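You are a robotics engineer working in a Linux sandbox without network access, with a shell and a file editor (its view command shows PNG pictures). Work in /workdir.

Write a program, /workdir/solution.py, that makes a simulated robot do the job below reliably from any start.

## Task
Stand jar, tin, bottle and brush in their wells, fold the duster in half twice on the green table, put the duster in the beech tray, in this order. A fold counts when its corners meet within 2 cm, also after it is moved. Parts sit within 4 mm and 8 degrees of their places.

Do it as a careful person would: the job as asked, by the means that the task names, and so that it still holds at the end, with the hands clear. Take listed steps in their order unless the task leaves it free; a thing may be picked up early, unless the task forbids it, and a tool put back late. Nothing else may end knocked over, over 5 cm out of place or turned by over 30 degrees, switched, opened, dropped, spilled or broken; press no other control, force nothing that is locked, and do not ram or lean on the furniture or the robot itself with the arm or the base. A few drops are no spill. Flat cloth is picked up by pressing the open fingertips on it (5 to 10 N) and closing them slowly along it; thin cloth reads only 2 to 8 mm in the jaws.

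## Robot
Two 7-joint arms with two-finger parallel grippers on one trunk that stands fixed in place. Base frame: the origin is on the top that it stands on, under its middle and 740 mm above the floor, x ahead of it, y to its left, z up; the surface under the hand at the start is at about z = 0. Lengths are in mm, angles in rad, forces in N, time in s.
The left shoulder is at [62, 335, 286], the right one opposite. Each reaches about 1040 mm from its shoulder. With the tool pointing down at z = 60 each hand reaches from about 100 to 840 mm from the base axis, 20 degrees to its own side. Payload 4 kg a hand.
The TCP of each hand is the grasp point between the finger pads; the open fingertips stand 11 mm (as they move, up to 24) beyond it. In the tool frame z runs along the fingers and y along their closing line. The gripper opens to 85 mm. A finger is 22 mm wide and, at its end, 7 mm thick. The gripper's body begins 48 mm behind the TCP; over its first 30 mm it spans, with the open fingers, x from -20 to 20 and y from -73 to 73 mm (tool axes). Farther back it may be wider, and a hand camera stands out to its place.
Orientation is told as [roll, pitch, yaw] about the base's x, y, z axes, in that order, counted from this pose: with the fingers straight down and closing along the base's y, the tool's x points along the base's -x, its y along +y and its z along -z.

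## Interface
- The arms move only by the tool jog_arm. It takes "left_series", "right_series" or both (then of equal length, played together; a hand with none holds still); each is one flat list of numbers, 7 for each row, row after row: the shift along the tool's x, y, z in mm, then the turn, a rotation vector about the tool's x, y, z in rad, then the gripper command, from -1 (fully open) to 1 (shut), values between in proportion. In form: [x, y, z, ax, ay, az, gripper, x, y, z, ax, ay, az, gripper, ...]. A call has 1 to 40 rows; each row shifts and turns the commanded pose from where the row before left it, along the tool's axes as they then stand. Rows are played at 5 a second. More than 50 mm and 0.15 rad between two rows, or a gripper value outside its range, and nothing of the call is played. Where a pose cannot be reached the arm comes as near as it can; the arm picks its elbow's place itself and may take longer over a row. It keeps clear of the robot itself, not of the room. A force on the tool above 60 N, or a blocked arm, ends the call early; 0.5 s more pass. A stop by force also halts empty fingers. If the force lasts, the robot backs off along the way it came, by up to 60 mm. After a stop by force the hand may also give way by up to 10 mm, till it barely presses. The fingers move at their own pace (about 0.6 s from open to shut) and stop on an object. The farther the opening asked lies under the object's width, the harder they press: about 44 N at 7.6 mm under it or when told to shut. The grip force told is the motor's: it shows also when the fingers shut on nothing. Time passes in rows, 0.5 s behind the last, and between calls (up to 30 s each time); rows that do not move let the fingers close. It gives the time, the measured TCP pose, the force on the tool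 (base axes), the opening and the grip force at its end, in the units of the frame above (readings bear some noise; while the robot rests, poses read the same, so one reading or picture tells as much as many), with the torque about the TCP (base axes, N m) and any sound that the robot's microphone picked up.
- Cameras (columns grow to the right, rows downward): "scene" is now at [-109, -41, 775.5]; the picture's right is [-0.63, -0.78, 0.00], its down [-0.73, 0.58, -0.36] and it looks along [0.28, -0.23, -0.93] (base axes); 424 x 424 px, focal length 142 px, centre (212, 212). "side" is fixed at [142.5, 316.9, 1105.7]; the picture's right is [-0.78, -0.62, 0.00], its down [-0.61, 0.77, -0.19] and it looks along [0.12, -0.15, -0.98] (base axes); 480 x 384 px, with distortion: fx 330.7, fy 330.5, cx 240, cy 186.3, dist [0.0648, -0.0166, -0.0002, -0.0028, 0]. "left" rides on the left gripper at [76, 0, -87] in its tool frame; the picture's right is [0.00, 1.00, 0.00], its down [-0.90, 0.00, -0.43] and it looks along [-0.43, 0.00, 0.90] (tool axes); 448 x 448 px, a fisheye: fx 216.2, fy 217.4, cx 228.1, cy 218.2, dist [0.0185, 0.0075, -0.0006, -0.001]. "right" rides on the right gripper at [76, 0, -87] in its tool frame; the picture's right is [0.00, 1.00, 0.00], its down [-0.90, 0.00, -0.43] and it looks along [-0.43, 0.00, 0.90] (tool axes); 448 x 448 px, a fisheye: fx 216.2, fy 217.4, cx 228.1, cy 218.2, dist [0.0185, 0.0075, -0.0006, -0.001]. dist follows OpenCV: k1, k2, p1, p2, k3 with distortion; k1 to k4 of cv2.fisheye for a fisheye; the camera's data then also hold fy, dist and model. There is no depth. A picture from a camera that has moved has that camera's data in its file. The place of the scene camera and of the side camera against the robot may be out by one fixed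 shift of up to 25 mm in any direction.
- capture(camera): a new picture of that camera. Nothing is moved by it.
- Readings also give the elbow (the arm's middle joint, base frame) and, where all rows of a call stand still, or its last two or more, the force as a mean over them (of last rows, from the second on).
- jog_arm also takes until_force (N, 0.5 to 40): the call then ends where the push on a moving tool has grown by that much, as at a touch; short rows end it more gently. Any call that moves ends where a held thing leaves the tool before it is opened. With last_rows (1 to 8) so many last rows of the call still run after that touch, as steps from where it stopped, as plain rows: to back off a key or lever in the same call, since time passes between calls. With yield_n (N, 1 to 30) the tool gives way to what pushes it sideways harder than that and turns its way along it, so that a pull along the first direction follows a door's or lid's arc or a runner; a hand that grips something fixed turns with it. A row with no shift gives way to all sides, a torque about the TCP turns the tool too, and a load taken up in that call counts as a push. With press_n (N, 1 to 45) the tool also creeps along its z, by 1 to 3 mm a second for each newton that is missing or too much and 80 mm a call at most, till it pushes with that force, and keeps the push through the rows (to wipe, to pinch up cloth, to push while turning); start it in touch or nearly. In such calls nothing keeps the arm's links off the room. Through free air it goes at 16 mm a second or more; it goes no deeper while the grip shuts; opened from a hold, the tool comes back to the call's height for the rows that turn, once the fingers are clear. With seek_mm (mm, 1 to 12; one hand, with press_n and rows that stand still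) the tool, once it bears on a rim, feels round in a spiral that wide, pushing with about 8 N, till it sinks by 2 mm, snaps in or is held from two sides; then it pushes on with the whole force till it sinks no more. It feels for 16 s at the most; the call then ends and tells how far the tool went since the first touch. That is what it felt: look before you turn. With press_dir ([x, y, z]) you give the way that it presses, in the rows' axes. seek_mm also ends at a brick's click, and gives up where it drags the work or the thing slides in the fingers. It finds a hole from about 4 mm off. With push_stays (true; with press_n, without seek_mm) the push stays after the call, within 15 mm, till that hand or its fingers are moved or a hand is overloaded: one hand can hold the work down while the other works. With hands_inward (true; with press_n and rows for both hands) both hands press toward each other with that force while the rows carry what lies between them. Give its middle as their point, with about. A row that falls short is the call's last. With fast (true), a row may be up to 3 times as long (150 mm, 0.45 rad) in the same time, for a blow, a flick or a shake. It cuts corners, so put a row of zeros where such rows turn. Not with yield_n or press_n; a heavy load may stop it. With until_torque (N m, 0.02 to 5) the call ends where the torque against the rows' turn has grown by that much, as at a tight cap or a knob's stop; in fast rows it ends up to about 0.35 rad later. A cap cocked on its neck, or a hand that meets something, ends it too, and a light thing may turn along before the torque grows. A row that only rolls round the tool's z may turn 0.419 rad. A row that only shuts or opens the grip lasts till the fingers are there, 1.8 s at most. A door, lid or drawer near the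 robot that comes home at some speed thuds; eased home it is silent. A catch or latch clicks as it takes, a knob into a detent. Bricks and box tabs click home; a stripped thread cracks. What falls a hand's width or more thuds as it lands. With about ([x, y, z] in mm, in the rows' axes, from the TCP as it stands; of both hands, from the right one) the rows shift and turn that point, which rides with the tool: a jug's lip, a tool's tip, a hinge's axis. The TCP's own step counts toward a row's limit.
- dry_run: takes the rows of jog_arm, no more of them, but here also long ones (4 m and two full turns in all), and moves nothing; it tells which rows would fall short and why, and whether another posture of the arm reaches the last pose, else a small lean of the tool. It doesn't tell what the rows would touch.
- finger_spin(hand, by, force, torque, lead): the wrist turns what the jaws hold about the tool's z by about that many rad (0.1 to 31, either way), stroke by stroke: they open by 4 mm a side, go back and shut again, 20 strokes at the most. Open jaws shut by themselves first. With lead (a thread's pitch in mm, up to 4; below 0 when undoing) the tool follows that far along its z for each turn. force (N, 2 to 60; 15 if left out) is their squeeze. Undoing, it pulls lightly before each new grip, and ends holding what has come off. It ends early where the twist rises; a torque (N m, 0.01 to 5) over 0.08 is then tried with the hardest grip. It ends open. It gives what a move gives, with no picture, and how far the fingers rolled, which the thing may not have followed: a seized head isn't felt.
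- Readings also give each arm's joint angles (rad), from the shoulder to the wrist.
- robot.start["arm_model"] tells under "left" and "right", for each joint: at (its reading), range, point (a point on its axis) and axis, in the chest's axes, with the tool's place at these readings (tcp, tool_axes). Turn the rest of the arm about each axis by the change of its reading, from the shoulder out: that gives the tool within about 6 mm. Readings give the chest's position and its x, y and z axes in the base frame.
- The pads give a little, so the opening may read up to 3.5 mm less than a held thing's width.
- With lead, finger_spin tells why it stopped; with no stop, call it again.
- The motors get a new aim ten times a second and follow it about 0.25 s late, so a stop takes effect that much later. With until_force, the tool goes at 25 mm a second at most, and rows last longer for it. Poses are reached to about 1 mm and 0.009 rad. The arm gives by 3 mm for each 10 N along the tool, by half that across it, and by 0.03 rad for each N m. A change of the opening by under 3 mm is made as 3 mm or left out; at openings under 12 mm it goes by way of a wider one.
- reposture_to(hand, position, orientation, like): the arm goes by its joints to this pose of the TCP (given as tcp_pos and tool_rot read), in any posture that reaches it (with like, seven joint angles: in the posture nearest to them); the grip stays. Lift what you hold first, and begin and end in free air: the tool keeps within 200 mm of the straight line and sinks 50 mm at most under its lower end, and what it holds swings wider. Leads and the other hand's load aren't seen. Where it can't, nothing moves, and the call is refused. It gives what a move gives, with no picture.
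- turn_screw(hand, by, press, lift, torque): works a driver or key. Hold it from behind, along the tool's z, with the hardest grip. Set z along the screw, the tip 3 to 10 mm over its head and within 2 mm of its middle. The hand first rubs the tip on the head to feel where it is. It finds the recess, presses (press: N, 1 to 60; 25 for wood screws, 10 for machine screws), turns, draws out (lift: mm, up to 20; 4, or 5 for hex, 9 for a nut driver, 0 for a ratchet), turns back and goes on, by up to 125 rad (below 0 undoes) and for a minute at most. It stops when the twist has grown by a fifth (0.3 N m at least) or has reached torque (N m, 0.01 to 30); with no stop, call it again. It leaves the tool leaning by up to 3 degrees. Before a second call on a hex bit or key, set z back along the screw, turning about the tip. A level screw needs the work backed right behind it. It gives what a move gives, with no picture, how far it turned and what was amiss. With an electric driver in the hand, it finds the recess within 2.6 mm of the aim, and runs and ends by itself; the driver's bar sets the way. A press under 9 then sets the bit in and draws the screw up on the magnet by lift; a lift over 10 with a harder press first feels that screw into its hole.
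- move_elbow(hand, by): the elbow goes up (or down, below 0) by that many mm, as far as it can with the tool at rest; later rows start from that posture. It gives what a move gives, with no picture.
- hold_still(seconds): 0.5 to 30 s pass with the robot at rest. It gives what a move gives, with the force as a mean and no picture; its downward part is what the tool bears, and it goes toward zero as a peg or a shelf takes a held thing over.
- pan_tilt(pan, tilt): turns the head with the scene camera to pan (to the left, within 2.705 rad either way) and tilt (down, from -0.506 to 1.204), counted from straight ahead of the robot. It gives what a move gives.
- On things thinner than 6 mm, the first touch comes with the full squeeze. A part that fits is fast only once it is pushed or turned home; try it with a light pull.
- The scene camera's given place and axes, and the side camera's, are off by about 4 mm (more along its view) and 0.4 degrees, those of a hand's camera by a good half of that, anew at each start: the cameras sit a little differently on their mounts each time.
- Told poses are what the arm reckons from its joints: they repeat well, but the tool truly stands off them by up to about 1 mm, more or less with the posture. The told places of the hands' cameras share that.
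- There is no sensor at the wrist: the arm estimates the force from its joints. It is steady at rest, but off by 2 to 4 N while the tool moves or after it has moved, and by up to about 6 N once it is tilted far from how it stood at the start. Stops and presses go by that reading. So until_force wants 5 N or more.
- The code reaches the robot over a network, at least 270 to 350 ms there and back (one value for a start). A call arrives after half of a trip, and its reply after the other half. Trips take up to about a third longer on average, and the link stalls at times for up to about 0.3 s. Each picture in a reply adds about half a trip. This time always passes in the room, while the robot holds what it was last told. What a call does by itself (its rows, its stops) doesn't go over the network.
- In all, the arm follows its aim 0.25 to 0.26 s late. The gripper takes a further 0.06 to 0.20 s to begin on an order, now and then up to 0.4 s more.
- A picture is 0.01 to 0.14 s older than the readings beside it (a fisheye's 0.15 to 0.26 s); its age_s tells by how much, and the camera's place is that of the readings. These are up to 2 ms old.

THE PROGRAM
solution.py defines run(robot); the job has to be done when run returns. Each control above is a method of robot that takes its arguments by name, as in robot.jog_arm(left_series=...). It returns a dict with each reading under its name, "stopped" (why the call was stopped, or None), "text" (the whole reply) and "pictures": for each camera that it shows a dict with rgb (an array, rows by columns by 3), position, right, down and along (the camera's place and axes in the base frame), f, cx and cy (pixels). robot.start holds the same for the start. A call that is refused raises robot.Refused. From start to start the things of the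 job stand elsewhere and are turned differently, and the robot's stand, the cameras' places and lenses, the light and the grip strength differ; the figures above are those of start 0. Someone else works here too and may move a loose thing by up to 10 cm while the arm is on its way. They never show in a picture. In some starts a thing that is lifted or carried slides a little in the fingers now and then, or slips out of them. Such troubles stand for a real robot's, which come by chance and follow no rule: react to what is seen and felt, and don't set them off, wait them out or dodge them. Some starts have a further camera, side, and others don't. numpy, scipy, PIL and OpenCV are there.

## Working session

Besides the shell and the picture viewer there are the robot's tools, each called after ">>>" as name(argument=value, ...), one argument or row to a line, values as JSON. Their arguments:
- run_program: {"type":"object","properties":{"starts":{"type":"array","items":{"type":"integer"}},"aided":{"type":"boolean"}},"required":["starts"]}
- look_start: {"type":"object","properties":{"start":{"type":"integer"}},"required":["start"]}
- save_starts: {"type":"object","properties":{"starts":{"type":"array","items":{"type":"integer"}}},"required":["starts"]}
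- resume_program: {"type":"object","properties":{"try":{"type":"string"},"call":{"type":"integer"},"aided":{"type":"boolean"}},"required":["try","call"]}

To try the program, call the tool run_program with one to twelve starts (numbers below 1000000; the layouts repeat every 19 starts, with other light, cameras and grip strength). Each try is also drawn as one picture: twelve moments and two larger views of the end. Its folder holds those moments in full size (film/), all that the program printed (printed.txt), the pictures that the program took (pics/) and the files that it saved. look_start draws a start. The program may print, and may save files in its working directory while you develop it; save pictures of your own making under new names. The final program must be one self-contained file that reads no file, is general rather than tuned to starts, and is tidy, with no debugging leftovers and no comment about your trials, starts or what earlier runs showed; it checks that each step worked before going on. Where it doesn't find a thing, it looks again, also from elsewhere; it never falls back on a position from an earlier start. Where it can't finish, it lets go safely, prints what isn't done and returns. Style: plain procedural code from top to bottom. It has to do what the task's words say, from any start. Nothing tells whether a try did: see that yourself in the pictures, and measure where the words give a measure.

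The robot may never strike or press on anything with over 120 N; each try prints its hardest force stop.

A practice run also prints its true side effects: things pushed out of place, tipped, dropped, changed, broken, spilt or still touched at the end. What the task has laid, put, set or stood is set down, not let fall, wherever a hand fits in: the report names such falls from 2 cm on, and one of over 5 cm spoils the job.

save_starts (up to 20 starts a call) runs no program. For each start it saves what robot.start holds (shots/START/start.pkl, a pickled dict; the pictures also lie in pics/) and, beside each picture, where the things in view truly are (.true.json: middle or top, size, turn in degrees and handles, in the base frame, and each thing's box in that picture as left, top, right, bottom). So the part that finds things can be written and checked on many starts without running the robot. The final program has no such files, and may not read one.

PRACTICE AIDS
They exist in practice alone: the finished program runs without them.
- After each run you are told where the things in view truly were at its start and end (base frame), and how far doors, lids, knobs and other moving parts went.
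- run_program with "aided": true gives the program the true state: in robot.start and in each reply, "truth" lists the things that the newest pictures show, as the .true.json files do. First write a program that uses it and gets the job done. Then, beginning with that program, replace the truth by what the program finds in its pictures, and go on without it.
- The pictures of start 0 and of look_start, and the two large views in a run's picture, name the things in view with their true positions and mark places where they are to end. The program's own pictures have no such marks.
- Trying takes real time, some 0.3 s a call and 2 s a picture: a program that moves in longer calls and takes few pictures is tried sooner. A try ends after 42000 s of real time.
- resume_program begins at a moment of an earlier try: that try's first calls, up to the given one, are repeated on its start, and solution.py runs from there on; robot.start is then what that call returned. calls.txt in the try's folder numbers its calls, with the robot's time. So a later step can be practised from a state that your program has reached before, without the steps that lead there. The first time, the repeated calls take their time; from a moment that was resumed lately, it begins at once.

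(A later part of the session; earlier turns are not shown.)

>>> run_program(
  starts=[96,100,101,103,104,106,107,111,112,113,118,119],
  aided=true,
)

```text
start 96: the program ran to its end; ended at 1534 s after 459 calls; force stops 1, the hardest at 79 N; side effects: none; picture: runs/148_start96/film.png
truly, at the start (base frame, mm): oak holder middle [326.0, -272.0, 14.0], turned 83.0 degrees; beeswax jar middle [436.0, -104.0, 27.0], turned -14.0 degrees; polish tin middle [444.0, -311.0, 43.0], turned -168.0 degrees; oil bottle middle [575.0, -343.0, 15.0], turned 86.0 degrees; stubby brush middle [504.0, -205.0, 53.0], turned -139.0 degrees; duster middle [265.0, 373.0, 24.0], its own corners [[215.0, 388.0, 1.0], [294.0, 465.0, 8.0], [338.0, 424.0, 1.0], [242.0, 317.0, 30.0]], 18% lying open; green table top [215.0, -190.0, 0.0], turned 90.0 degrees; beech tray top [463.0, 300.0, 4.0], turned 99.0 degrees; polish board middle [479.0, -272.0, 4.0], turned 86.0 degrees; beech tray middle [463.0, 300.0, 13.0], turned 99.0 degrees
truly, at the end (base frame, mm): oak holder middle [327.0, -273.0, 14.0], turned 83.0 degrees; beeswax jar middle [318.0, -342.0, 35.0], turned 9.0 degrees; polish tin middle [325.0, -285.0, 43.0], turned -86.0 degrees; oil bottle middle [332.0, -238.0, 50.0], turned 29.0 degrees; stubby brush middle [336.0, -194.0, 53.0], turned 115.0 degrees; duster middle [329.0, 25.0, 3.0], its own corners [[193.0, 184.0, 12.0], [210.0, -83.0, 4.0], [469.0, -147.0, 1.0], [497.0, 164.0, 1.0]], 94% lying open; green table top [215.0, -190.0, 0.0], turned 90.0 degrees; beech tray top [463.0, 300.0, 4.0], turned 99.0 degrees
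! I244 s3(-10z5>1z3) R[13z1,15z3] s1(-3z1>8z2) F547 h5 q52/23 t22/21 t14/99 cap

start 100: the program ran to its end; ended at 1534 s after 421 calls; force stops 0; side effects: none; picture: runs/148_start100/film.png
truly, at the start (base frame, mm): oak holder middle [272.0, 97.0, 14.0], turned 70.0 degrees; beeswax jar middle [467.0, 270.0, 27.0], turned 82.0 degrees; polish tin middle [341.0, 59.0, 19.0], turned 87.0 degrees; oil bottle middle [479.0, 38.0, 50.0], turned 8.0 degrees; stubby brush middle [469.0, 143.0, 53.0], turned 90.0 degrees; duster middle [218.0, 718.0, 23.0], its own corners [[170.0, 733.0, 5.0], [242.0, 806.0, 3.0], [288.0, 788.0, 1.0], [250.0, 594.0, 14.0]], 23% lying open; green table top [165.0, 210.0, 0.0], turned 90.0 degrees; beech tray top [390.0, 714.0, 4.0], turned 89.0 degrees; polish board middle [441.0, 125.0, 4.0], turned 90.0 degrees; beech tray middle [390.0, 714.0, 13.0], turned 89.0 degrees
truly, at the end (base frame, mm): oak holder middle [275.0, 99.0, 14.0], turned 69.0 degrees; beeswax jar middle [249.0, 35.0, 35.0], turned 137.0 degrees; polish tin middle [270.0, 88.0, 43.0], turned -124.0 degrees; oil bottle middle [287.0, 131.0, 50.0], turned -73.0 degrees; stubby brush middle [304.0, 172.0, 53.0], turned 11.0 degrees; duster middle [349.0, -163.0, 3.0], its own corners [[221.0, -335.0, 7.0], [177.0, -43.0, 4.0], [472.0, 18.0, 8.0], [516.0, -282.0, 1.0]], 93% lying open; green table top [165.0, 210.0, 0.0], turned 90.0 degrees; beech tray top [390.0, 714.0, 4.0], turned 89.0 degrees
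! I261 R[18z1,7z1] b3(-2z1>4z3,0.0) F779 h12 ! R[8z4,13z1] b3(-4z1>-10z1,1.9) cap

start 101: the program ran to its end; ended at 1544 s after 442 calls; force stops 0; side effects: none; picture: runs/148_start101/film.png
truly, at the start (base frame, mm): oak holder middle [306.0, 8.0, 14.0], turned -84.0 degrees; beeswax jar middle [452.0, 95.0, 27.0], turned -3.0 degrees; polish tin middle [463.0, -228.0, 19.0], turned -10.0 degrees; oil bottle middle [521.0, -117.0, 50.0], turned -102.0 degrees; stubby brush middle [481.0, -17.0, 53.0], turned 133.0 degrees; duster middle [209.0, 551.0, 21.0], its own corners [[153.0, 575.0, 1.0], [214.0, 639.0, 5.0], [295.0, 611.0, 2.0], [244.0, 396.0, 11.0]], 27% lying open; green table top [215.0, 10.0, 0.0], turned 90.0 degrees; beech tray top [439.0, 595.0, 4.0], turned 90.0 degrees; polish board middle [481.0, -70.0, 4.0], turned 84.0 degrees; beech tray middle [439.0, 595.0, 13.0], turned 90.0 degrees
truly, at the end (base frame, mm): oak holder middle [306.0, 8.0, 14.0], turned -84.0 degrees; beeswax jar middle [299.0, 77.0, 35.0], turned -31.0 degrees; polish tin middle [305.0, 21.0, 43.0], turned -171.0 degrees; oil bottle middle [310.0, -26.0, 50.0], turned -141.0 degrees; stubby brush middle [315.0, -71.0, 53.0], turned 94.0 degrees; duster middle [488.0, -324.0, 6.0], its own corners [[340.0, -462.0, 1.0], [640.0, -447.0, 6.0], [569.0, -327.0, 1.0], [365.0, -199.0, 1.0]], 71% lying open; green table top [215.0, 10.0, 0.0], turned 90.0 degrees; beech tray top [439.0, 595.0, 4.0], turned 90.0 degrees
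! I336 s1(-77z3>-44z3) b1(-66z3>-64z5,0.0) s1(-55z3>-34z5) b1(-85z5>-85z5,0.0) C[-41z5,-2z3] T[-41z20,-52z2] b1(-3z20>2z3,1.9) R[11z1,16z1] F1121 h35 cap

start 103: the program ran to its end; ended at 1043 s after 315 calls; force stops 0; side effects: none; picture: runs/148_start103/film.png
truly, at the start (base frame, mm): oak holder middle [203.0, 170.0, 14.0], turned 65.0 degrees; beeswax jar middle [406.0, 208.0, 35.0], turned -64.0 degrees; polish tin middle [369.0, 100.0, 43.0], turned 90.0 degrees; oil bottle middle [363.0, 35.0, 50.0], turned -103.0 degrees; stubby brush middle [385.0, 292.0, 45.0], turned 93.0 degrees; duster middle [136.0, 725.0, 23.0], its own corners [[92.0, 717.0, 1.0], [103.0, 818.0, 1.0], [136.0, 776.0, 1.0], [128.0, 603.0, 1.0]], 17% lying open; green table top [115.0, 210.0, 0.0], turned 90.0 degrees; beech tray top [362.0, 788.0, 4.0], turned 83.0 degrees; polish board middle [395.0, 130.0, 4.0], turned 90.0 degrees; beech tray middle [362.0, 788.0, 13.0], turned 83.0 degrees
truly, at the end (base frame, mm): oak holder middle [203.0, 170.0, 14.0], turned 64.0 degrees; beeswax jar middle [174.0, 108.0, 35.0], turned -59.0 degrees; polish tin middle [197.0, 157.0, 43.0], turned 93.0 degrees; oil bottle middle [219.0, 201.0, 50.0], turned -84.0 degrees; stubby brush middle [239.0, 242.0, 53.0], turned -143.0 degrees; duster middle [362.0, 786.0, 9.0], its own corners [[434.0, 709.0, 5.0], [422.0, 714.0, 21.0], [427.0, 702.0, 9.0], [422.0, 704.0, 8.0]], 26% lying open; green table top [115.0, 210.0, 0.0], turned 90.0 degrees; beech tray top [362.0, 788.0, 4.0], turned 83.0 degrees
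! I206 s1(-21z1>-21z1) b1(-21z1>-21z1,0.0) C[2z1,5z-15] T[-47z12,-41z3] b1(-20z12>-1z8,2.0) R[16z10,14z2] b1(-4z10>-10z11,0.0) F834 h19 q19/13 t21/11 DONE1036

start 104: the program ran to its end; ended at 1568 s after 481 calls; force stops 0; side effects: none; picture: runs/148_start104/film.png
truly, at the start (base frame, mm): oak holder middle [246.0, 18.0, 14.0], turned 58.0 degrees; beeswax jar middle [361.0, -27.0, 35.0], turned 114.0 degrees; polish tin middle [276.0, -83.0, 43.0], turned -30.0 degrees; oil bottle middle [410.0, -137.0, 15.0], turned -135.0 degrees; stubby brush middle [435.0, -33.0, 53.0], turned -133.0 degrees; duster middle [639.0, 600.0, 24.0], its own corners [[613.0, 649.0, 6.0], [717.0, 640.0, 4.0], [720.0, 562.0, 1.0], [525.0, 562.0, 11.0]], 20% lying open; green table top [230.0, 209.0, 0.0], turned 45.0 degrees; beech tray top [736.0, 378.0, 4.0], turned 44.0 degrees; polish board middle [371.0, -46.0, 4.0], turned 45.0 degrees; beech tray middle [736.0, 378.0, 13.0], turned 44.0 degrees
truly, at the end (base frame, mm): oak holder middle [245.0, 17.0, 14.0], turned 58.0 degrees; beeswax jar middle [207.0, -41.0, 35.0], turned 157.0 degrees; polish tin middle [239.0, 6.0, 43.0], turned 72.0 degrees; oil bottle middle [264.0, 47.0, 50.0], turned -93.0 degrees; stubby brush middle [287.0, 84.0, 53.0], turned -120.0 degrees; duster middle [417.0, 280.0, 2.0], its own corners [[411.0, 493.0, 2.0], [222.0, 292.0, 11.0], [417.0, 59.0, 1.0], [637.0, 278.0, 1.0]], 94% lying open; green table top [230.0, 209.0, 0.0], turned 45.0 degrees; beech tray top [736.0, 378.0, 4.0], turned 44.0 degrees
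! I260 R[18z1,12z2] F564 h11 ! s1(-22z1>-22z1) s3(-4z1>5z2) b1(-22z1>-22z1,0.0) C[3z1,8z2] T[-53z13,-47z6] b1(-16z13>0z3,1.7) s3(-6z1>3z2) R[21z1,18z2] F1028 h10 ! s3(-14z1>-4z2) s2(-12z9>-5z4) s1(-22z1>-8z1) b1(-20z1>-20z1,0.0) C[4z1,15z2] T[-37z9,-33z5] b1(-4z9>-12z11,0.0) cap

start 106: the program ran to its end; ended at 1278 s after 364 calls; force stops 0; side effects: none; picture: runs/148_start106/film.png
truly, at the start (base frame, mm): oak holder middle [202.0, 147.0, 14.0], turned -98.0 degrees; beeswax jar middle [367.0, 343.0, 27.0], turned -50.0 degrees; polish tin middle [367.0, 101.0, 43.0], turned 75.0 degrees; oil bottle middle [447.0, 40.0, 15.0], turned -172.0 degrees; stubby brush middle [394.0, 178.0, 53.0], turned -104.0 degrees; duster middle [140.0, 775.0, 23.0], its own corners [[94.0, 778.0, 1.0], [145.0, 854.0, 5.0], [211.0, 844.0, 2.0], [98.0, 695.0, 4.0]], 17% lying open; green table top [115.0, 260.0, 0.0], turned 90.0 degrees; beech tray top [399.0, 795.0, 4.0], turned 92.0 degrees; polish board middle [389.0, 184.0, 4.0], turned 94.0 degrees
truly, at the end (base frame, mm): oak holder middle [204.0, 146.0, 14.0], turned -99.0 degrees; beeswax jar middle [215.0, 214.0, 35.0], turned 59.0 degrees; polish tin middle [207.0, 158.0, 43.0], turned 110.0 degrees; oil bottle middle [199.0, 112.0, 50.0], turned -171.0 degrees; stubby brush middle [191.0, 68.0, 53.0], turned -83.0 degrees; duster middle [407.0, 796.0, 8.0], its own corners [[487.0, 729.0, 5.0], [477.0, 719.0, 5.0], [482.0, 721.0, 12.0], [480.0, 725.0, 13.0]], 27% lying open; green table top [115.0, 260.0, 0.0], turned 90.0 degrees; beech tray top [399.0, 795.0, 4.0], turned 92.0 degrees
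! I292 ! R[12z1,15z1] F1051 h6 q17/17 t14/11 DONE1270

start 107: the program ran to its end; ended at 1592 s after 476 calls; force stops 0; side effects: none; picture: runs/148_start107/film.png
truly, at the start (base frame, mm): oak holder middle [233.0, 132.0, 14.0], turned 81.0 degrees; beeswax jar middle [413.0, 156.0, 35.0], turned 146.0 degrees; polish tin middle [396.0, 82.0, 43.0], turned 174.0 degrees; oil bottle middle [308.0, 25.0, 15.0], turned -71.0 degrees; stubby brush middle [362.0, 297.0, 45.0], turned 8.0 degrees; duster middle [92.0, 748.0, 24.0], its own corners [[40.0, 763.0, 1.0], [106.0, 825.0, 9.0], [152.0, 817.0, 1.0], [61.0, 645.0, 12.0]], 20% lying open; green table top [115.0, 210.0, 0.0], turned 90.0 degrees; beech tray top [386.0, 747.0, 4.0], turned 86.0 degrees; polish board middle [380.0, 149.0, 4.0], turned 99.0 degrees; beech tray middle [386.0, 747.0, 13.0], turned 86.0 degrees
truly, at the end (base frame, mm): oak holder middle [233.0, 132.0, 14.0], turned 81.0 degrees; beeswax jar middle [223.0, 64.0, 35.0], turned 166.0 degrees; polish tin middle [232.0, 118.0, 43.0], turned -150.0 degrees; oil bottle middle [238.0, 166.0, 50.0], turned -8.0 degrees; stubby brush middle [245.0, 209.0, 53.0], turned -90.0 degrees; duster middle [355.0, -132.0, 2.0], its own corners [[510.0, -291.0, 2.0], [502.0, 23.0, 2.0], [212.0, 21.0, 1.0], [203.0, -281.0, 1.0]], 93% lying open; green table top [115.0, 210.0, 0.0], turned 90.0 degrees; beech tray top [386.0, 747.0, 4.0], turned 86.0 degrees
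! I277 R[13z1,15z1] b1(-2z1>-2z1,None) F552 h37 R[19z1,18z1] F790 h24 ! s0(-6z1>9z1) R[3z1,13z1] b1(0z1>8z1,0.0) F1047 h13 ! s3(-24z1>-4z4) s1(-36z1>-34z2) b1(-37z2>-37z2,0.0) C[-13z2,6z4] T[-57z21,-41z4] s1(-32z21>-5z20) b1(-5z20>4z3,1.6) cap

start 111: the program ran to its end; ended at 724 s after 234 calls; force stops 0; side effects: none; picture: runs/148_start111/film.png
truly, at the start (base frame, mm): oak holder middle [323.0, 73.0, 14.0], turned -131.0 degrees; beeswax jar middle [397.0, -10.0, 35.0], turned 130.0 degrees; polish tin middle [223.0, -206.0, 19.0], turned -47.0 degrees; oil bottle middle [319.0, -135.0, 50.0], turned 59.0 degrees; stubby brush middle [342.0, -56.0, 53.0], turned 147.0 degrees; duster middle [609.0, 586.0, 24.0], its own corners [[594.0, 643.0, 4.0], [682.0, 618.0, 5.0], [699.0, 563.0, 1.0], [501.0, 573.0, 10.0]], 18% lying open; green table top [194.0, 173.0, 0.0], turned 45.0 degrees; beech tray top [774.0, 367.0, 4.0], turned 50.0 degrees; polish board middle [332.0, -81.0, 4.0], turned 44.0 degrees; beech tray middle [774.0, 367.0, 13.0], turned 50.0 degrees
truly, at the end (base frame, mm): oak holder middle [323.0, 73.0, 14.0], turned -131.0 degrees; beeswax jar middle [481.0, 200.0, 23.0], turned 153.0 degrees; polish tin middle [223.0, -206.0, 19.0], turned -47.0 degrees; oil bottle middle [298.0, -149.0, 50.0], turned 66.0 degrees; stubby brush middle [342.0, -56.0, 53.0], turned 147.0 degrees; duster middle [609.0, 586.0, 24.0], its own corners [[594.0, 643.0, 4.0], [682.0, 618.0, 5.0], [699.0, 563.0, 1.0], [501.0, 573.0, 10.0]], 18% lying open; green table top [194.0, 173.0, 0.0], turned 45.0 degrees; beech tray top [774.0, 367.0, 4.0], turned 50.0 degrees
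TROUBLE not all four things could be stood in their wells
!

start 112: the program ran to its end; ended at 842 s after 264 calls; force stops 0; side effects: none; picture: runs/148_start112/film.png
truly, at the start (base frame, mm): oak holder middle [278.0, 169.0, 14.0], turned 98.0 degrees; beeswax jar middle [402.0, 336.0, 27.0], turned -117.0 degrees; polish tin middle [478.0, 134.0, 43.0], turned -93.0 degrees; oil bottle middle [414.0, 95.0, 50.0], turned -146.0 degrees; stubby brush middle [362.0, 177.0, 45.0], turned -1.0 degrees; duster middle [140.0, 771.0, 24.0], its own corners [[81.0, 776.0, 1.0], [164.0, 864.0, 1.0], [203.0, 836.0, 1.0], [162.0, 642.0, 1.0]], 22% lying open; green table top [165.0, 260.0, 0.0], turned 90.0 degrees; beech tray top [410.0, 760.0, 4.0], turned 86.0 degrees; beech tray middle [410.0, 760.0, 13.0], turned 86.0 degrees; polish board middle [449.0, 177.0, 4.0], turned 86.0 degrees
truly, at the end (base frame, mm): oak holder middle [278.0, 169.0, 14.0], turned 98.0 degrees; beeswax jar middle [287.0, 101.0, 35.0], turned -49.0 degrees; polish tin middle [280.0, 156.0, 43.0], turned -39.0 degrees; oil bottle middle [274.0, 204.0, 50.0], turned -93.0 degrees; stubby brush middle [268.0, 247.0, 53.0], turned 53.0 degrees; duster middle [410.0, 765.0, 9.0], its own corners [[328.0, 700.0, 7.0], [333.0, 696.0, 11.0], [330.0, 691.0, 8.0], [339.0, 691.0, 6.0]], 27% lying open; green table top [165.0, 260.0, 0.0], turned 90.0 degrees; beech tray top [410.0, 761.0, 4.0], turned 86.0 degrees
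! I229 R[13z1,17z1] F650 h11 q25/21 t14/11 DONE835

start 113: the program ran to its end; ended at 1667 s after 479 calls; force stops 0; side effects: none; picture: runs/148_start113/film.png
truly, at the start (base frame, mm): oak holder middle [276.0, 70.0, 14.0], turned 74.0 degrees; beeswax jar middle [465.0, 92.0, 35.0], turned 156.0 degrees; polish tin middle [373.0, -60.0, 19.0], turned 103.0 degrees; oil bottle middle [421.0, -22.0, 50.0], turned -141.0 degrees; stubby brush middle [456.0, 185.0, 53.0], turned -134.0 degrees; duster middle [200.0, 723.0, 24.0], its own corners [[144.0, 701.0, 1.0], [194.0, 815.0, 5.0], [233.0, 812.0, 2.0], [193.0, 606.0, 9.0]], 20% lying open; green table top [165.0, 160.0, 0.0], turned 90.0 degrees; beech tray top [408.0, 691.0, 4.0], turned 85.0 degrees; polish board middle [436.0, 84.0, 4.0], turned 99.0 degrees; beech tray middle [408.0, 691.0, 13.0], turned 85.0 degrees
truly, at the end (base frame, mm): oak holder middle [276.0, 70.0, 14.0], turned 75.0 degrees; beeswax jar middle [257.0, 3.0, 35.0], turned -175.0 degrees; polish tin middle [271.0, 56.0, 43.0], turned 63.0 degrees; oil bottle middle [285.0, 103.0, 50.0], turned -112.0 degrees; stubby brush middle [297.0, 146.0, 53.0], turned -119.0 degrees; duster middle [421.0, -246.0, 12.0], its own corners [[412.0, -264.0, 1.0], [415.0, -80.0, 1.0], [397.0, -139.0, 1.0], [557.0, -392.0, 4.0]], 42% lying open; green table top [165.0, 160.0, 0.0], turned 90.0 degrees; beech tray top [408.0, 691.0, 4.0], turned 85.0 degrees
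! I276 s1(-56z1>6z2) b1(-62z2>-57z2,0.0) C[-28z2,-5z19] T[-57z29,-44z20] s1(-33z29>-9z25) b1(-9z25>1z12,1.7) s0(-5z5>2z1) s3(-47z2>-45z2) s0(-30z1>-17z1) s1(-17z11>-0z10) b3(-45z2>-45z2,0.0) C[3z10,-23z2] T[-56z11,-67z8] s3(-42z8>-14z24) b3(-14z24>3z5,1.7) cap

start 118: the program ran to its end; ended at 1790 s after 597 calls; force stops 0; side effects: flannel on the floor; picture: runs/148_start118/film.png
truly, at the start (base frame, mm): oak holder middle [187.0, -29.0, 14.0], turned 81.0 degrees; beeswax jar middle [317.0, 249.0, 27.0], turned 160.0 degrees; polish tin middle [261.0, -27.0, 19.0], turned -89.0 degrees; oil bottle middle [365.0, 43.0, 50.0], turned -15.0 degrees; stubby brush middle [337.0, 142.0, 53.0], turned -23.0 degrees; duster middle [113.0, 668.0, 25.0], its own corners [[68.0, 668.0, 2.0], [97.0, 756.0, 5.0], [167.0, 745.0, 1.0], [87.0, 558.0, 11.0]], 19% lying open; green table top [65.0, 160.0, 0.0], turned 90.0 degrees; beech tray top [326.0, 701.0, 4.0], turned 74.0 degrees; polish board middle [345.0, 80.0, 4.0], turned 90.0 degrees; beech tray middle [326.0, 701.0, 13.0], turned 74.0 degrees
truly, at the end (base frame, mm): oak holder middle [187.0, -30.0, 14.0], turned 81.0 degrees; beeswax jar middle [176.0, -98.0, 35.0], turned -149.0 degrees; polish tin middle [185.0, -44.0, 43.0], turned -171.0 degrees; oil bottle middle [192.0, 5.0, 50.0], turned -69.0 degrees; stubby brush middle [199.0, 49.0, 53.0], turned -86.0 degrees; duster middle [565.0, 0.0, -733.0], its own corners [[445.0, -121.0, -731.0], [658.0, -121.0, -736.0], [656.0, 161.0, -739.0], [469.0, 149.0, -734.0]], 54% lying open; green table top [65.0, 160.0, 0.0], turned 90.0 degrees; beech tray top [326.0, 701.0, 4.0], turned 74.0 degrees; beech tray middle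 [326.0, 701.0, 13.0], turned 74.0 degrees
TROUBLE the duster could not be folded and put away
! I231 ! s3(-31z1>-14z5) b3(-40z5>-40z5,0.0) C[9z1,-11z5] T[-49z3,-58z18] s3(-27z18>-5z19) b3(-5z19>3z6,1.6) R[12z3,15z4] F1260 ! ! ! ! ! ! ! ! ! ! !

start 119: the program ran to its end; ended at 1538 s after 448 calls; force stops 0; side effects: none; picture: runs/148_start119/film.png
truly, at the start (base frame, mm): oak holder middle [272.0, 97.0, 14.0], turned 70.0 degrees; beeswax jar middle [467.0, 270.0, 27.0], turned 82.0 degrees; polish tin middle [341.0, 59.0, 19.0], turned 87.0 degrees; oil bottle middle [479.0, 38.0, 50.0], turned 8.0 degrees; stubby brush middle [469.0, 143.0, 53.0], turned 90.0 degrees; duster middle [218.0, 718.0, 23.0], its own corners [[170.0, 733.0, 5.0], [242.0, 806.0, 3.0], [288.0, 788.0, 1.0], [250.0, 594.0, 14.0]], 23% lying open; green table top [165.0, 210.0, 0.0], turned 90.0 degrees; beech tray top [390.0, 714.0, 4.0], turned 89.0 degrees; polish board middle [441.0, 125.0, 4.0], turned 90.0 degrees; beech tray middle [390.0, 714.0, 13.0], turned 89.0 degrees
truly, at the end (base frame, mm): oak holder middle [270.0, 98.0, 14.0], turned 69.0 degrees; beeswax jar middle [245.0, 34.0, 35.0], turned 124.0 degrees; polish tin middle [265.0, 86.0, 43.0], turned -127.0 degrees; oil bottle middle [282.0, 130.0, 50.0], turned -73.0 degrees; stubby brush middle [298.0, 172.0, 53.0], turned 8.0 degrees; duster middle [366.0, -189.0, 3.0], its own corners [[427.0, -397.0, 1.0], [217.0, -241.0, 1.0], [300.0, 22.0, 1.0], [567.0, -123.0, 4.0]], 92% lying open; green table top [165.0, 210.0, 0.0], turned 90.0 degrees; beech tray top [390.0, 714.0, 4.0], turned 89.0 degrees
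! I321 R[8z1,17z1] F705 h33 ! cap
```

```bash
cd /workdir; cat runs/148_start111/log.txt | cut -c1-220 | head -120
```

```text
holder 1.83 [-2.5 -1.1 -5. ]
holder 1.8 [ 1.5 -4.3 -4.9]
mount right [  1.9   1.5  -4.9 321.9  72. ]
top jar 0.76 1.2 [396.2 -12.2  35. ] [0. 0. 1.]
plan jar right 0.0 True [-0. -0.  0.]
near jar 0.65 1.51 [-0.5  1.   0. ]
held jar 45.6 22.3
   [27] jog_arm t=88.3 ['stopped in row 11 (right hand): the held thing left the tool; the commanded pose is now the measured one']
Looking again: the right hand did not get there: stopped in row 11 (right hand): the held thing left the tool; the commanded pose is now the measured one.
top jar 0.51 0.74 [ 292.9 -148.1   31. ] [0.74 0.67 0.  ]
plan jar right 1.56 None [0.37 0.34 0.  ]
near jar 0.08 0.79 [7.1 5.2 0. ]
Looking again: the fingers met something on their way to the jar.
top jar 0.63 1.87 [412.8  70.3  23. ] [0.46 0.89 0.  ]
plan jar right 10.28 None [-0.18 -0.36  0.  ]
nudge jar 0.45 [392.  30.  36.] [462. 166.  36.]
top jar 0.53 0.72 [ 298.7 -154.8   31. ] [ 0.83 -0.55  0.  ]
plan jar right 3.93 None [ 0.42 -0.28  0.  ]
near jar 0.06 0.72 [-10.7   1.3   0. ]
held jar 38.4 0.4
Looking again: the jar is not in the fingers.
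holder 1.81 [ 1.9 -1.3  2.3]
holder 1.82 [-3.6 -0.2  2.1]
mount left [  1.4   1.3   2.2 323.2  73. ]
top jar 0.54 0.65 [ 315. -132.   31.] [-0.6 -0.8  0. ]
plan jar left 1.78 None [-0.3 -0.4  0. ]
near jar 0.07 0.79 [-6.9  1.8  0. ]
Looking again: the jar is not where it was.
top jar 0.52 0.59 [ 316.1 -132.3   31. ] [-0.55 -0.83  0.  ]
plan jar left 1.97 None [-0. -0.  0.]
near jar 0.42 0.81 [7.2 0.4 0. ]
held jar 38.4 0.0
Looking again: the jar is not in the fingers.
top jar 0.53 0.64 [ 314.4 -131.5   31. ] [-0.6 -0.8  0. ]
plan jar left 1.64 None [-0.3 -0.4  0. ]
near jar 0.06 0.8 [-6.7  0.6  0. ]
Looking again: the fingers met something on their way to the jar.
top jar 0.59 0.44 [-213.1  340.8   23. ] [-0.33  0.94  0.  ]
plan jar right 8.37 None [ 0.07 -0.19  0.  ]
nudge jar 13.3 [-223.  385.   36.] [-188.  283.   36.]
Looking again: no hand can get at the jar.
   [197] jog_arm t=606.0 ['right hand out of reach, approached as far as the arm can: row 7 (row 7: joint 1 at its end (1 is at the shoulder); short by 21.0 mm and 0.105 rad)']
sort right [2.974, -0.482, 1.792, 1.967, 1.251, 0.579, -0.951]
sorted right [0.84, 0.204, 0.0, 1.943, -0.016, 0.243, 0.136]
top jar 0.57 0.64 [ 315.5 -131.8   31. ] [-0.61 -0.79  0.  ]
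plan jar left 1.19 None [-0.3 -0.4  0. ]
near jar 0.06 0.78 [-7.6  0.4  0. ]
Looking again: the jar is not where it was.
top jar 0.52 0.6 [ 315.6 -132.5   31. ] [-0.57 -0.82  0.  ]
plan jar left 1.93 None [-0. -0.  0.]
near jar 0.28 0.84 [ 4.4 -1.3  0. ]
held jar 38.4 0.1
Looking again: the jar is not in the fingers.
TROUBLE not all four things could be stood in their wells
! 
```

```bash
cd /workdir; cat src/f_items.py
```

```text
# ---------------------------------------------------------------- jar, tin, bottle and brush

UPRIGHT = turn(np.arange(24)[:, None] * np.pi / 12 * UP)
CARRYING_STEP = 15.0


def look_at_holder(hand, spin=None):
    """Look straight down on the holder and fit it. Gives the view, the middle of its top and its angle."""
    for _ in range(3):
        middle = at_height(scene["solids"]["holder"][0][0], HOLDER_TOP)
        view = look_at(middle, 240, [hand], spin=spin)
        contrast, found, angle = fit_holder(view, rise=True)
        print("holder", round(contrast, 2), (found - middle).round(1))  # DEBUG
        if contrast > 0.9 and abs(found[2] - HOLDER_TOP) < 12:
            move_holder(found, angle)
            return view, found, angle
        find_holder([view], middle, 270)
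    raise Trouble("the holder cannot be made out")


def calibrate(hand):
    """Find how the hand's camera sits on its mount, from two opposite views of the holder."""
    if (hand, "mount") in scene:
        return
    looks = [look_at_holder(hand, spin) for spin in (-1.4, 1.4)]
    terms = [np.c_[view["tool"], -np.eye(3, 2)] for view, _, _ in looks] + [0.05 * np.eye(3, 5)]
    targets = [UP * HOLDER_TOP - found for _, found, _ in looks] + [np.zeros(3)]
    solution = np.linalg.lstsq(np.concatenate(terms), np.concatenate(targets), rcond=None)[0]
    print("mount", hand, solution.round(1))  # DEBUG
    if norm(solution[:3]) > 12:
        raise Trouble("the two views of the holder do not agree")
    scene[hand, "mount"] = solution[:3]
    move_holder(solution[3:], looks[0][2] + wrap(looks[1][2] - looks[0][2]) / 2)


def item_hull(name, grip):
    """Points round the thing in the tool's frame, when it is held with this grip."""
    points = [circle_edges(UP * z, UP, RADIUS[name])[::3, 0] for z in (0, HEIGHT[name] / 2, HEIGHT[name])]
    return (np.concatenate(points) - grip[0]) @ grip[1]


def lying_frames(axes, sign):
    """The frames of a lying thing: x up or down, z toward its top."""
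    return np.stack([sign * UP + 0 * axes, sign * np.cross(axes, UP), axes], -1)


def grips_of(name, leans):
    """Ways to take the thing as it is: the tool's pose in the thing's own frame, the frames it may count in, a cost."""
    axis, radius = scene[name][1], RADIUS[name]
    if axis[2] > 0.5:
        return [(tip_pose(UP * (27 + 11 * abs(pitch)), tool_axes(0.0, (pitch, 0, 0)), 2 * radius), UPRIGHT, 2 * abs(pitch))
                for pitch in (0.0, -0.2, 0.2, -0.4, 0.4)]
    return [(tip_pose(np.array([-sign * (radius - spare - 11 * math.sin(abs(lean))), 0, 0.43 * HEIGHT[name]]),
                      tool_axes(0.0, (sign * (np.pi / 2 - lean), 0, 0)), 2 * radius),
             lying_frames(axis[None], sign), 0.3 * abs(lean - np.mean(leans)) + (spare - 3) / 10)
            for sign in (-1, 1) for lean in leans for spare in (3, 8, 11) if spare + 5 * abs(lean) < radius]


def grip_pose(foot, frames, grip):
    return foot + frames @ grip[0], frames @ grip[1]


def grip_cost(hand, name, poses, opening):
    """How hard it is to stand at these poses round the thing with the fingers this far open."""
    points = in_base(poses, hand_hull(opening))
    spin = wrap(facing_of(poses[1]) - angle_of(poses[0] - SHOULDER[hand]))
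    return (pose_cost(hand, poses) + tight(things_gap(points, (name, "board", "holder")), 3, 16) + 0.02 * spin ** 2
            + tight(things_gap(points, set(scene["solids"]) - {"board", "holder"}), 0.5, 3)
            + tight(points[..., 16:, 2].min(-1), 5, 15))


def free_spots(name):
    """Places on the felt with room round them, from which a hand can take the thing on to its well."""
    spots = grid(scene[name][0], 400, 40).reshape(-1, 3)
    spots = spots[(things_gap(spots[:, None], (name,)) > 80) & (ground(spots) == 0)
                  & (box_distance(spots, scene["table"]) < -90) & (feet_gap(spots) > 110)]
    costs = []
    for hand in HANDS:
        ends = np.concatenate([spots, well_of(name)[None]]) + UP * 50
        cost = pose_cost(hand, (ends, tool_axes(angle_of(ends - SHOULDER[hand]))))
        costs.append(cost[:-1] + cost[-1])
    costs = np.min(costs, 0) + norm(spots - scene[name][0]) / 1500
    return [(spots[index], costs[index]) for index in np.argsort(costs)[:25]]


def plan_move(name, hands, goals, lying=False):
    """The easiest way to take the thing and stand or lay it on one of the goals (place, cost)."""
    best = {"cost": np.inf}
    for hand in hands:
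        for grip, frames, extra in grips_of(name, np.arange(-0.4, 0.41, 0.2) if lying else np.arange(0.4, 1.11, 0.1)):
            takes = grip_pose(scene[name][0], frames, grip)
            take_costs = grip_cost(hand, name, takes, 2 * RADIUS[name] + 22) + extra + 0.1 * ((hand, "mount") not in scene)
            take = np.argmin(take_costs)
            for place, place_cost in goals:
                if take_costs[take] + place_cost >= best["cost"]:
                    break
                foot, ends = place, UPRIGHT
                if lying:
                    axis = across(unit(at_height(place - SHOULDER[hand]))) * SIDE[hand]
                    foot, ends = lying_foot(name, place, axis), lying_frames(axis[None], frames[0, 2, 0])
                put_costs = grip_cost(hand, name, grip_pose(foot, ends, grip), 2 * RADIUS[name] + 14)
                if take_costs[take] + place_cost + put_costs.min() < best["cost"]:
                    best = dict(cost=take_costs[take] + place_cost + put_costs.min(), hand=hand, grip=grip, foot=foot,
                                take=(takes[0][take], takes[1][take]), frame=ends[np.argmin(put_costs)])
    return best


def well_cost(name):
    """How hard the standing thing's well is to get at, with the best hand and grip."""
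    return min(extra + grip_cost(hand, name, grip_pose(well_of(name), frames, grip), 2 * RADIUS[name] + 14).min()
               for hand in HANDS for grip, frames, extra in grips_of(name, ()))


def plan_for(name, hands=HANDS):
    """Into the well if that can be done; else upright onto the felt; else laid so that it can be set upright next."""
    standing = scene[name][1][2] > 0.5
    plans = [dict(plan_move(name, hands, [(well_of(name), 0.0)]), to_well=True)] if standing else []
    if not standing or plans[0]["cost"] > 1:
        detour = 1 + well_cost(name) if standing else 0
        plans.append(plan_move(name, hands, [(spot, cost + detour) for spot, cost in free_spots(name)]))
    if not standing and plans[0]["cost"] > 1.2:
        plans.append(plan_move(name, hands, [(spot, cost + 1) for spot, cost in free_spots(name)], lying=True))
    plan = min(plans, key=lambda option: option["cost"])
    if "hand" not in plan:
        raise Trouble(f"there is no room to put the {name} down")
    return plan


def nudge_item(name, hand):
    """Push a lying thing along its axis, with shut fingers, until there is room round it."""
    foot, axis = scene[name]
    middle, options = foot + axis * HEIGHT[name] / 2, []
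    for way, aside, length in itertools.product((axis, -axis), (-5, 0, 5), range(30, 181, 15)):
        first = at_height(middle - way * (HEIGHT[name] / 2 + 18) + across(way) * aside, BOARD_TOP + 4)
        tips = first + way * np.linspace(0, length + 18, 10)[:, None]
        end = middle + way * (length + np.linspace(-0.5, 0.5, 5)[:, None] * HEIGHT[name])
        room = min(things_gap(at_height(end, HOLDER_TOP / 2), (name,)), feet_gap(end).min() - 60, -box_distance(end, scene["table"]).max())
        for quarter in range(4):
            poses = tip_pose(tips, tool_axes(np.full(len(tips), angle_of(way) + quarter * np.pi / 2)), 8.0)
            cost = grip_cost(hand, name, poses, 8.0).max() + tight(room - RADIUS[name], 15, 30) + length / 300 + abs(aside) / 50
            options.append((cost, list(zip(*poses))))
    cost, poses = min(options, key=lambda option: option[0])
    print("nudge", name, round(cost, 2), poses[0][0].round(), poses[-1][0].round())  # DEBUG
    if cost > 4 or axis[2] > 0.5:
        raise Trouble(f"no hand can get at the {name}")
    go(hand, shifted(poses[0], UP * 90), opening=8.0)
    if move(hand, poses[0], until_force=8):
        move(hand, poses[-1], until_force=8)
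    move(hand, shifted(pose_of(hand), UP * 110))
    scene["surveyed"] = False


def look_at_item(name, hand):
    """Look straight down on the thing and note exactly where it is."""
    foot, axis = scene[name]
    middle = foot + axis * HEIGHT[name] / 2
    view = look_at(at_height(middle, scene["solids"][name][1]), 210, [hand])
    score = find_item(name, scene[name, "views"] + [view], middle, 24)
    contrast, foot, axis = fit_item(name, view)
    print("top", name, round(score, 2), round(contrast, 2), (foot + axis * HEIGHT[name] / 2).round(1), axis.round(2))  # DEBUG
    if contrast < 0.4:
        raise Trouble(f"the {name} is not where it was")
    keep_item(name, foot, axis)


def pick_item(name, plan):
    """Take the thing, after a last look at it from between the fingers."""
    hand, take, width = plan["hand"], plan["take"], 2 * RADIUS[name]
    standing = scene[name][1][2] > 0.5
    go(hand, shifted(take, -take[1][:, 2] * (HEIGHT[name] - 10 if standing else 60)), opening=min(width + 36, 85.0))
    view = capture(hand)
    contrast, foot, axis = fit_item(name, view)
    score = item_scores(name, [view], foot[None], axis)[0]
    print("near", name, round(score, 2), round(contrast, 2), (foot - scene[name][0]).round(1))  # DEBUG
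    if contrast + score < (1.1 if standing else 0.7) or norm(np.cross(foot - scene[name][0], axis)) > 6.5:
        raise Trouble(f"the {name} is not where it was")
    if not move(hand, take, opening=width + 22, until_force=8):
        if norm(pose_of(hand)[0] - take[0]) > 7:
            raise Trouble(f"the fingers met something on their way to the {name}")
        move(hand, shifted(pose_of(hand), UP * 2))
    set_opening(hand, width - 8, 3)
    print("held", name, opening_of(hand), arm["readings"][hand + "_finger_force"])  # DEBUG
    if abs(opening_of(hand) - width + 1) > 4:
        raise Trouble(f"the {name} is not in the fingers")
    arm[hand, "load"] = item_hull(name, plan["grip"])
    del scene["solids"][name], scene[name]


def check_hold(name, hand):
    if opening_of(hand) < 2 * RADIUS[name] - 5.5:
        raise Trouble(f"the {name} has slipped out of the fingers")


def foot_height(plan):
    """How high the foot of the held thing is."""
    position, axes = pose_of(plan["hand"])
    return (position - axes @ plan["grip"][1].T @ plan["grip"][0])[2]


def release_item(name, hand, foot, axis):
    """Let go of the thing and rise clear of it."""
    set_opening(hand, 2 * RADIUS[name] + 14, 2)
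    arm[hand, "load"] = NO_LOAD
    keep_item(name, foot, axis)
    move(hand, shifted(pose_of(hand), UP * HEIGHT[name]))


def set_on_felt(name, plan):
    hand, put = plan["hand"], grip_pose(plan["foot"], plan["frame"], plan["grip"])
    go(hand, shifted(put, UP * 25), lowest=put[0][2] + 25, step=CARRYING_STEP)
    check_hold(name, hand)
    move(hand, shifted(put, -UP * 6), until_force=5)
    print("stood", round(foot_height(plan), 1))  # DEBUG
    release_item(name, hand, plan["foot"], plan["frame"][:, 2])


def stand_in_well(name, plan):
    """Lower the held thing into its well, feeling for the well if it meets the rim."""
    hand, misses = plan["hand"], 0
    for attempt in range(4):
        before = scene["solids"]["holder"][0][0]
        confirmed = attempt > 0 and norm((look_at_holder(hand)[1] - before)[:2]) < 4
        frames = turn(UP * scene["solids"]["holder"][0][1]) @ UPRIGHT
        puts = grip_pose(well_of(name), frames, plan["grip"])
        inward = unit(at_height(scene["solids"]["holder"][0][0] - well_of(name)))
        frame = frames[np.argmin(grip_cost(hand, name, puts, 2 * RADIUS[name] + 14) - 0.15 * frames[..., 0] @ inward)]
        over = shifted(grip_pose(well_of(name), frame, plan["grip"]), UP * 42)
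        go(hand, over, lowest=over[0][2], step=CARRYING_STEP)
        check_hold(name, hand)
        contrast, middle, _ = fit_holder(capture(hand), 4.0)
        shift = norm((middle - scene["solids"]["holder"][0][0])[:2])
        print("over", name, round(contrast, 2), (middle - scene["solids"]["holder"][0][0]).round(1))  # DEBUG
        if (contrast < 0.6 or shift > 3) and not confirmed:
            continue
        move(hand, shifted(over, -UP * 48), until_force=7)
        height = foot_height(plan)
        print("down", round(height, 1), arm["readings"][hand + "_contact_force"])  # DEBUG
        if height > HOLDER_TOP - 5:
            move(hand, *[pose_of(hand)] * 3, press_n=10, seek_mm=5, press_dir=(-UP @ pose_of(hand)[1]).tolist())
            print("seek", round(foot_height(plan), 1), arm["readings"][hand + "_contact_force"])  # DEBUG
        elif height > WELL_FLOOR + 2:
            move(hand, shifted(pose_of(hand), UP * (WELL_FLOOR - 4 - height)), until_force=10)
        check_hold(name, hand)
        if foot_height(plan) < max(HOLDER_TOP - 10, height - 12):
            release_item(name, hand, well_of(name), UP)
            return
        move(hand, over)
        misses += 1
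        if misses == 2:
            break
    raise Trouble(f"the {name} does not go into its well")


def check_well(name, hand):
    """Look whether the thing stands in its well."""
    view = look_at_holder(hand)[0]
    contrast, foot, _ = fit_item(name, view)
    print("well", name, round(contrast, 2), (foot - well_of(name)).round(1))  # DEBUG
    if contrast < 0.4 or norm(foot - well_of(name)) > 6.5:
        del scene[name]
        raise Trouble(f"the {name} is not seen in its well")


def move_item(name):
    """Take the thing one step on: into its well, upright onto the felt, or out of a tight place."""
    hand = plan_for(name)["hand"]
    calibrate(hand)
    look_at_item(name, hand)
    plan = plan_for(name, [hand])
    print("plan", name, hand, round(plan["cost"], 2), plan.get("to_well"), lean_of(plan["take"][1]).round(2))  # DEBUG
    if plan["cost"] > 4:
        nudge_item(name, hand)
    elif plan.get("to_well"):
        pick_item(name, plan)
        stand_in_well(name, plan)
        check_well(name, hand)
    else:
        pick_item(name, plan)
        set_on_felt(name, plan)
        scene[name, "views"] = [look_at(scene["solids"][name][0][0], 280, [hand], slant=0.55)]


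def free_hands():
    """Set down what the hands hold, open them and lift them clear."""
    for hand in HANDS:
        if arm[hand, "opening"] < 50 and opening_of(hand) > 0.5:
            if len(arm[hand, "load"]) and opening_of(hand) > arm[hand, "opening"] + 2.5:
                points = in_base(pose_of(hand), np.concatenate([arm[hand, "load"], hand_hull(60)]))
                shifts = grid((0, 0), 160, 20).reshape(-1, 3)
                lowered = points - UP * points[:, 2].min() + shifts[:, None]
                clear = (things_gap(lowered) > 10) & (box_distance(lowered[:, 0], scene["table"]) < -50)
                move(hand, shifted(pose_of(hand), UP * max(0, 110 - points[:, 2].min())))
                move(hand, shifted(pose_of(hand), shifts[np.argmin(norm(shifts) + 1000 * ~clear)]))
            move(hand, shifted(pose_of(hand), -UP * max(pose_of(hand)[0][2] - 24, 0)), until_force=6)
        arm[hand, "load"] = NO_LOAD
        if arm[hand, "opening"] < 85:
            set_opening(hand, min(opening_of(hand) + 20, 85.0), 2)
        if pose_of(hand)[0][2] < 150:
            move(hand, (at_height(pose_of(hand)[0], 160), pose_of(hand)[1]))


def stand_in_wells():
    """Stand the four things in their wells, in their order."""
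    failures = 0
    for _ in range(24):
        try:
            if not scene.get("surveyed"):
                survey()
                scene["surveyed"] = True
            waiting = [name for name in BANDS if not in_well(name)]
            if not waiting:
                return
            move_item(waiting[0])
        except Trouble as trouble:
            failures, scene["surveyed"] = failures + 1, False
            print(f"Looking again: {trouble}.")
            free_hands()
            if failures > 8:
                break
    raise Trouble("not all four things could be stood in their wells")
```

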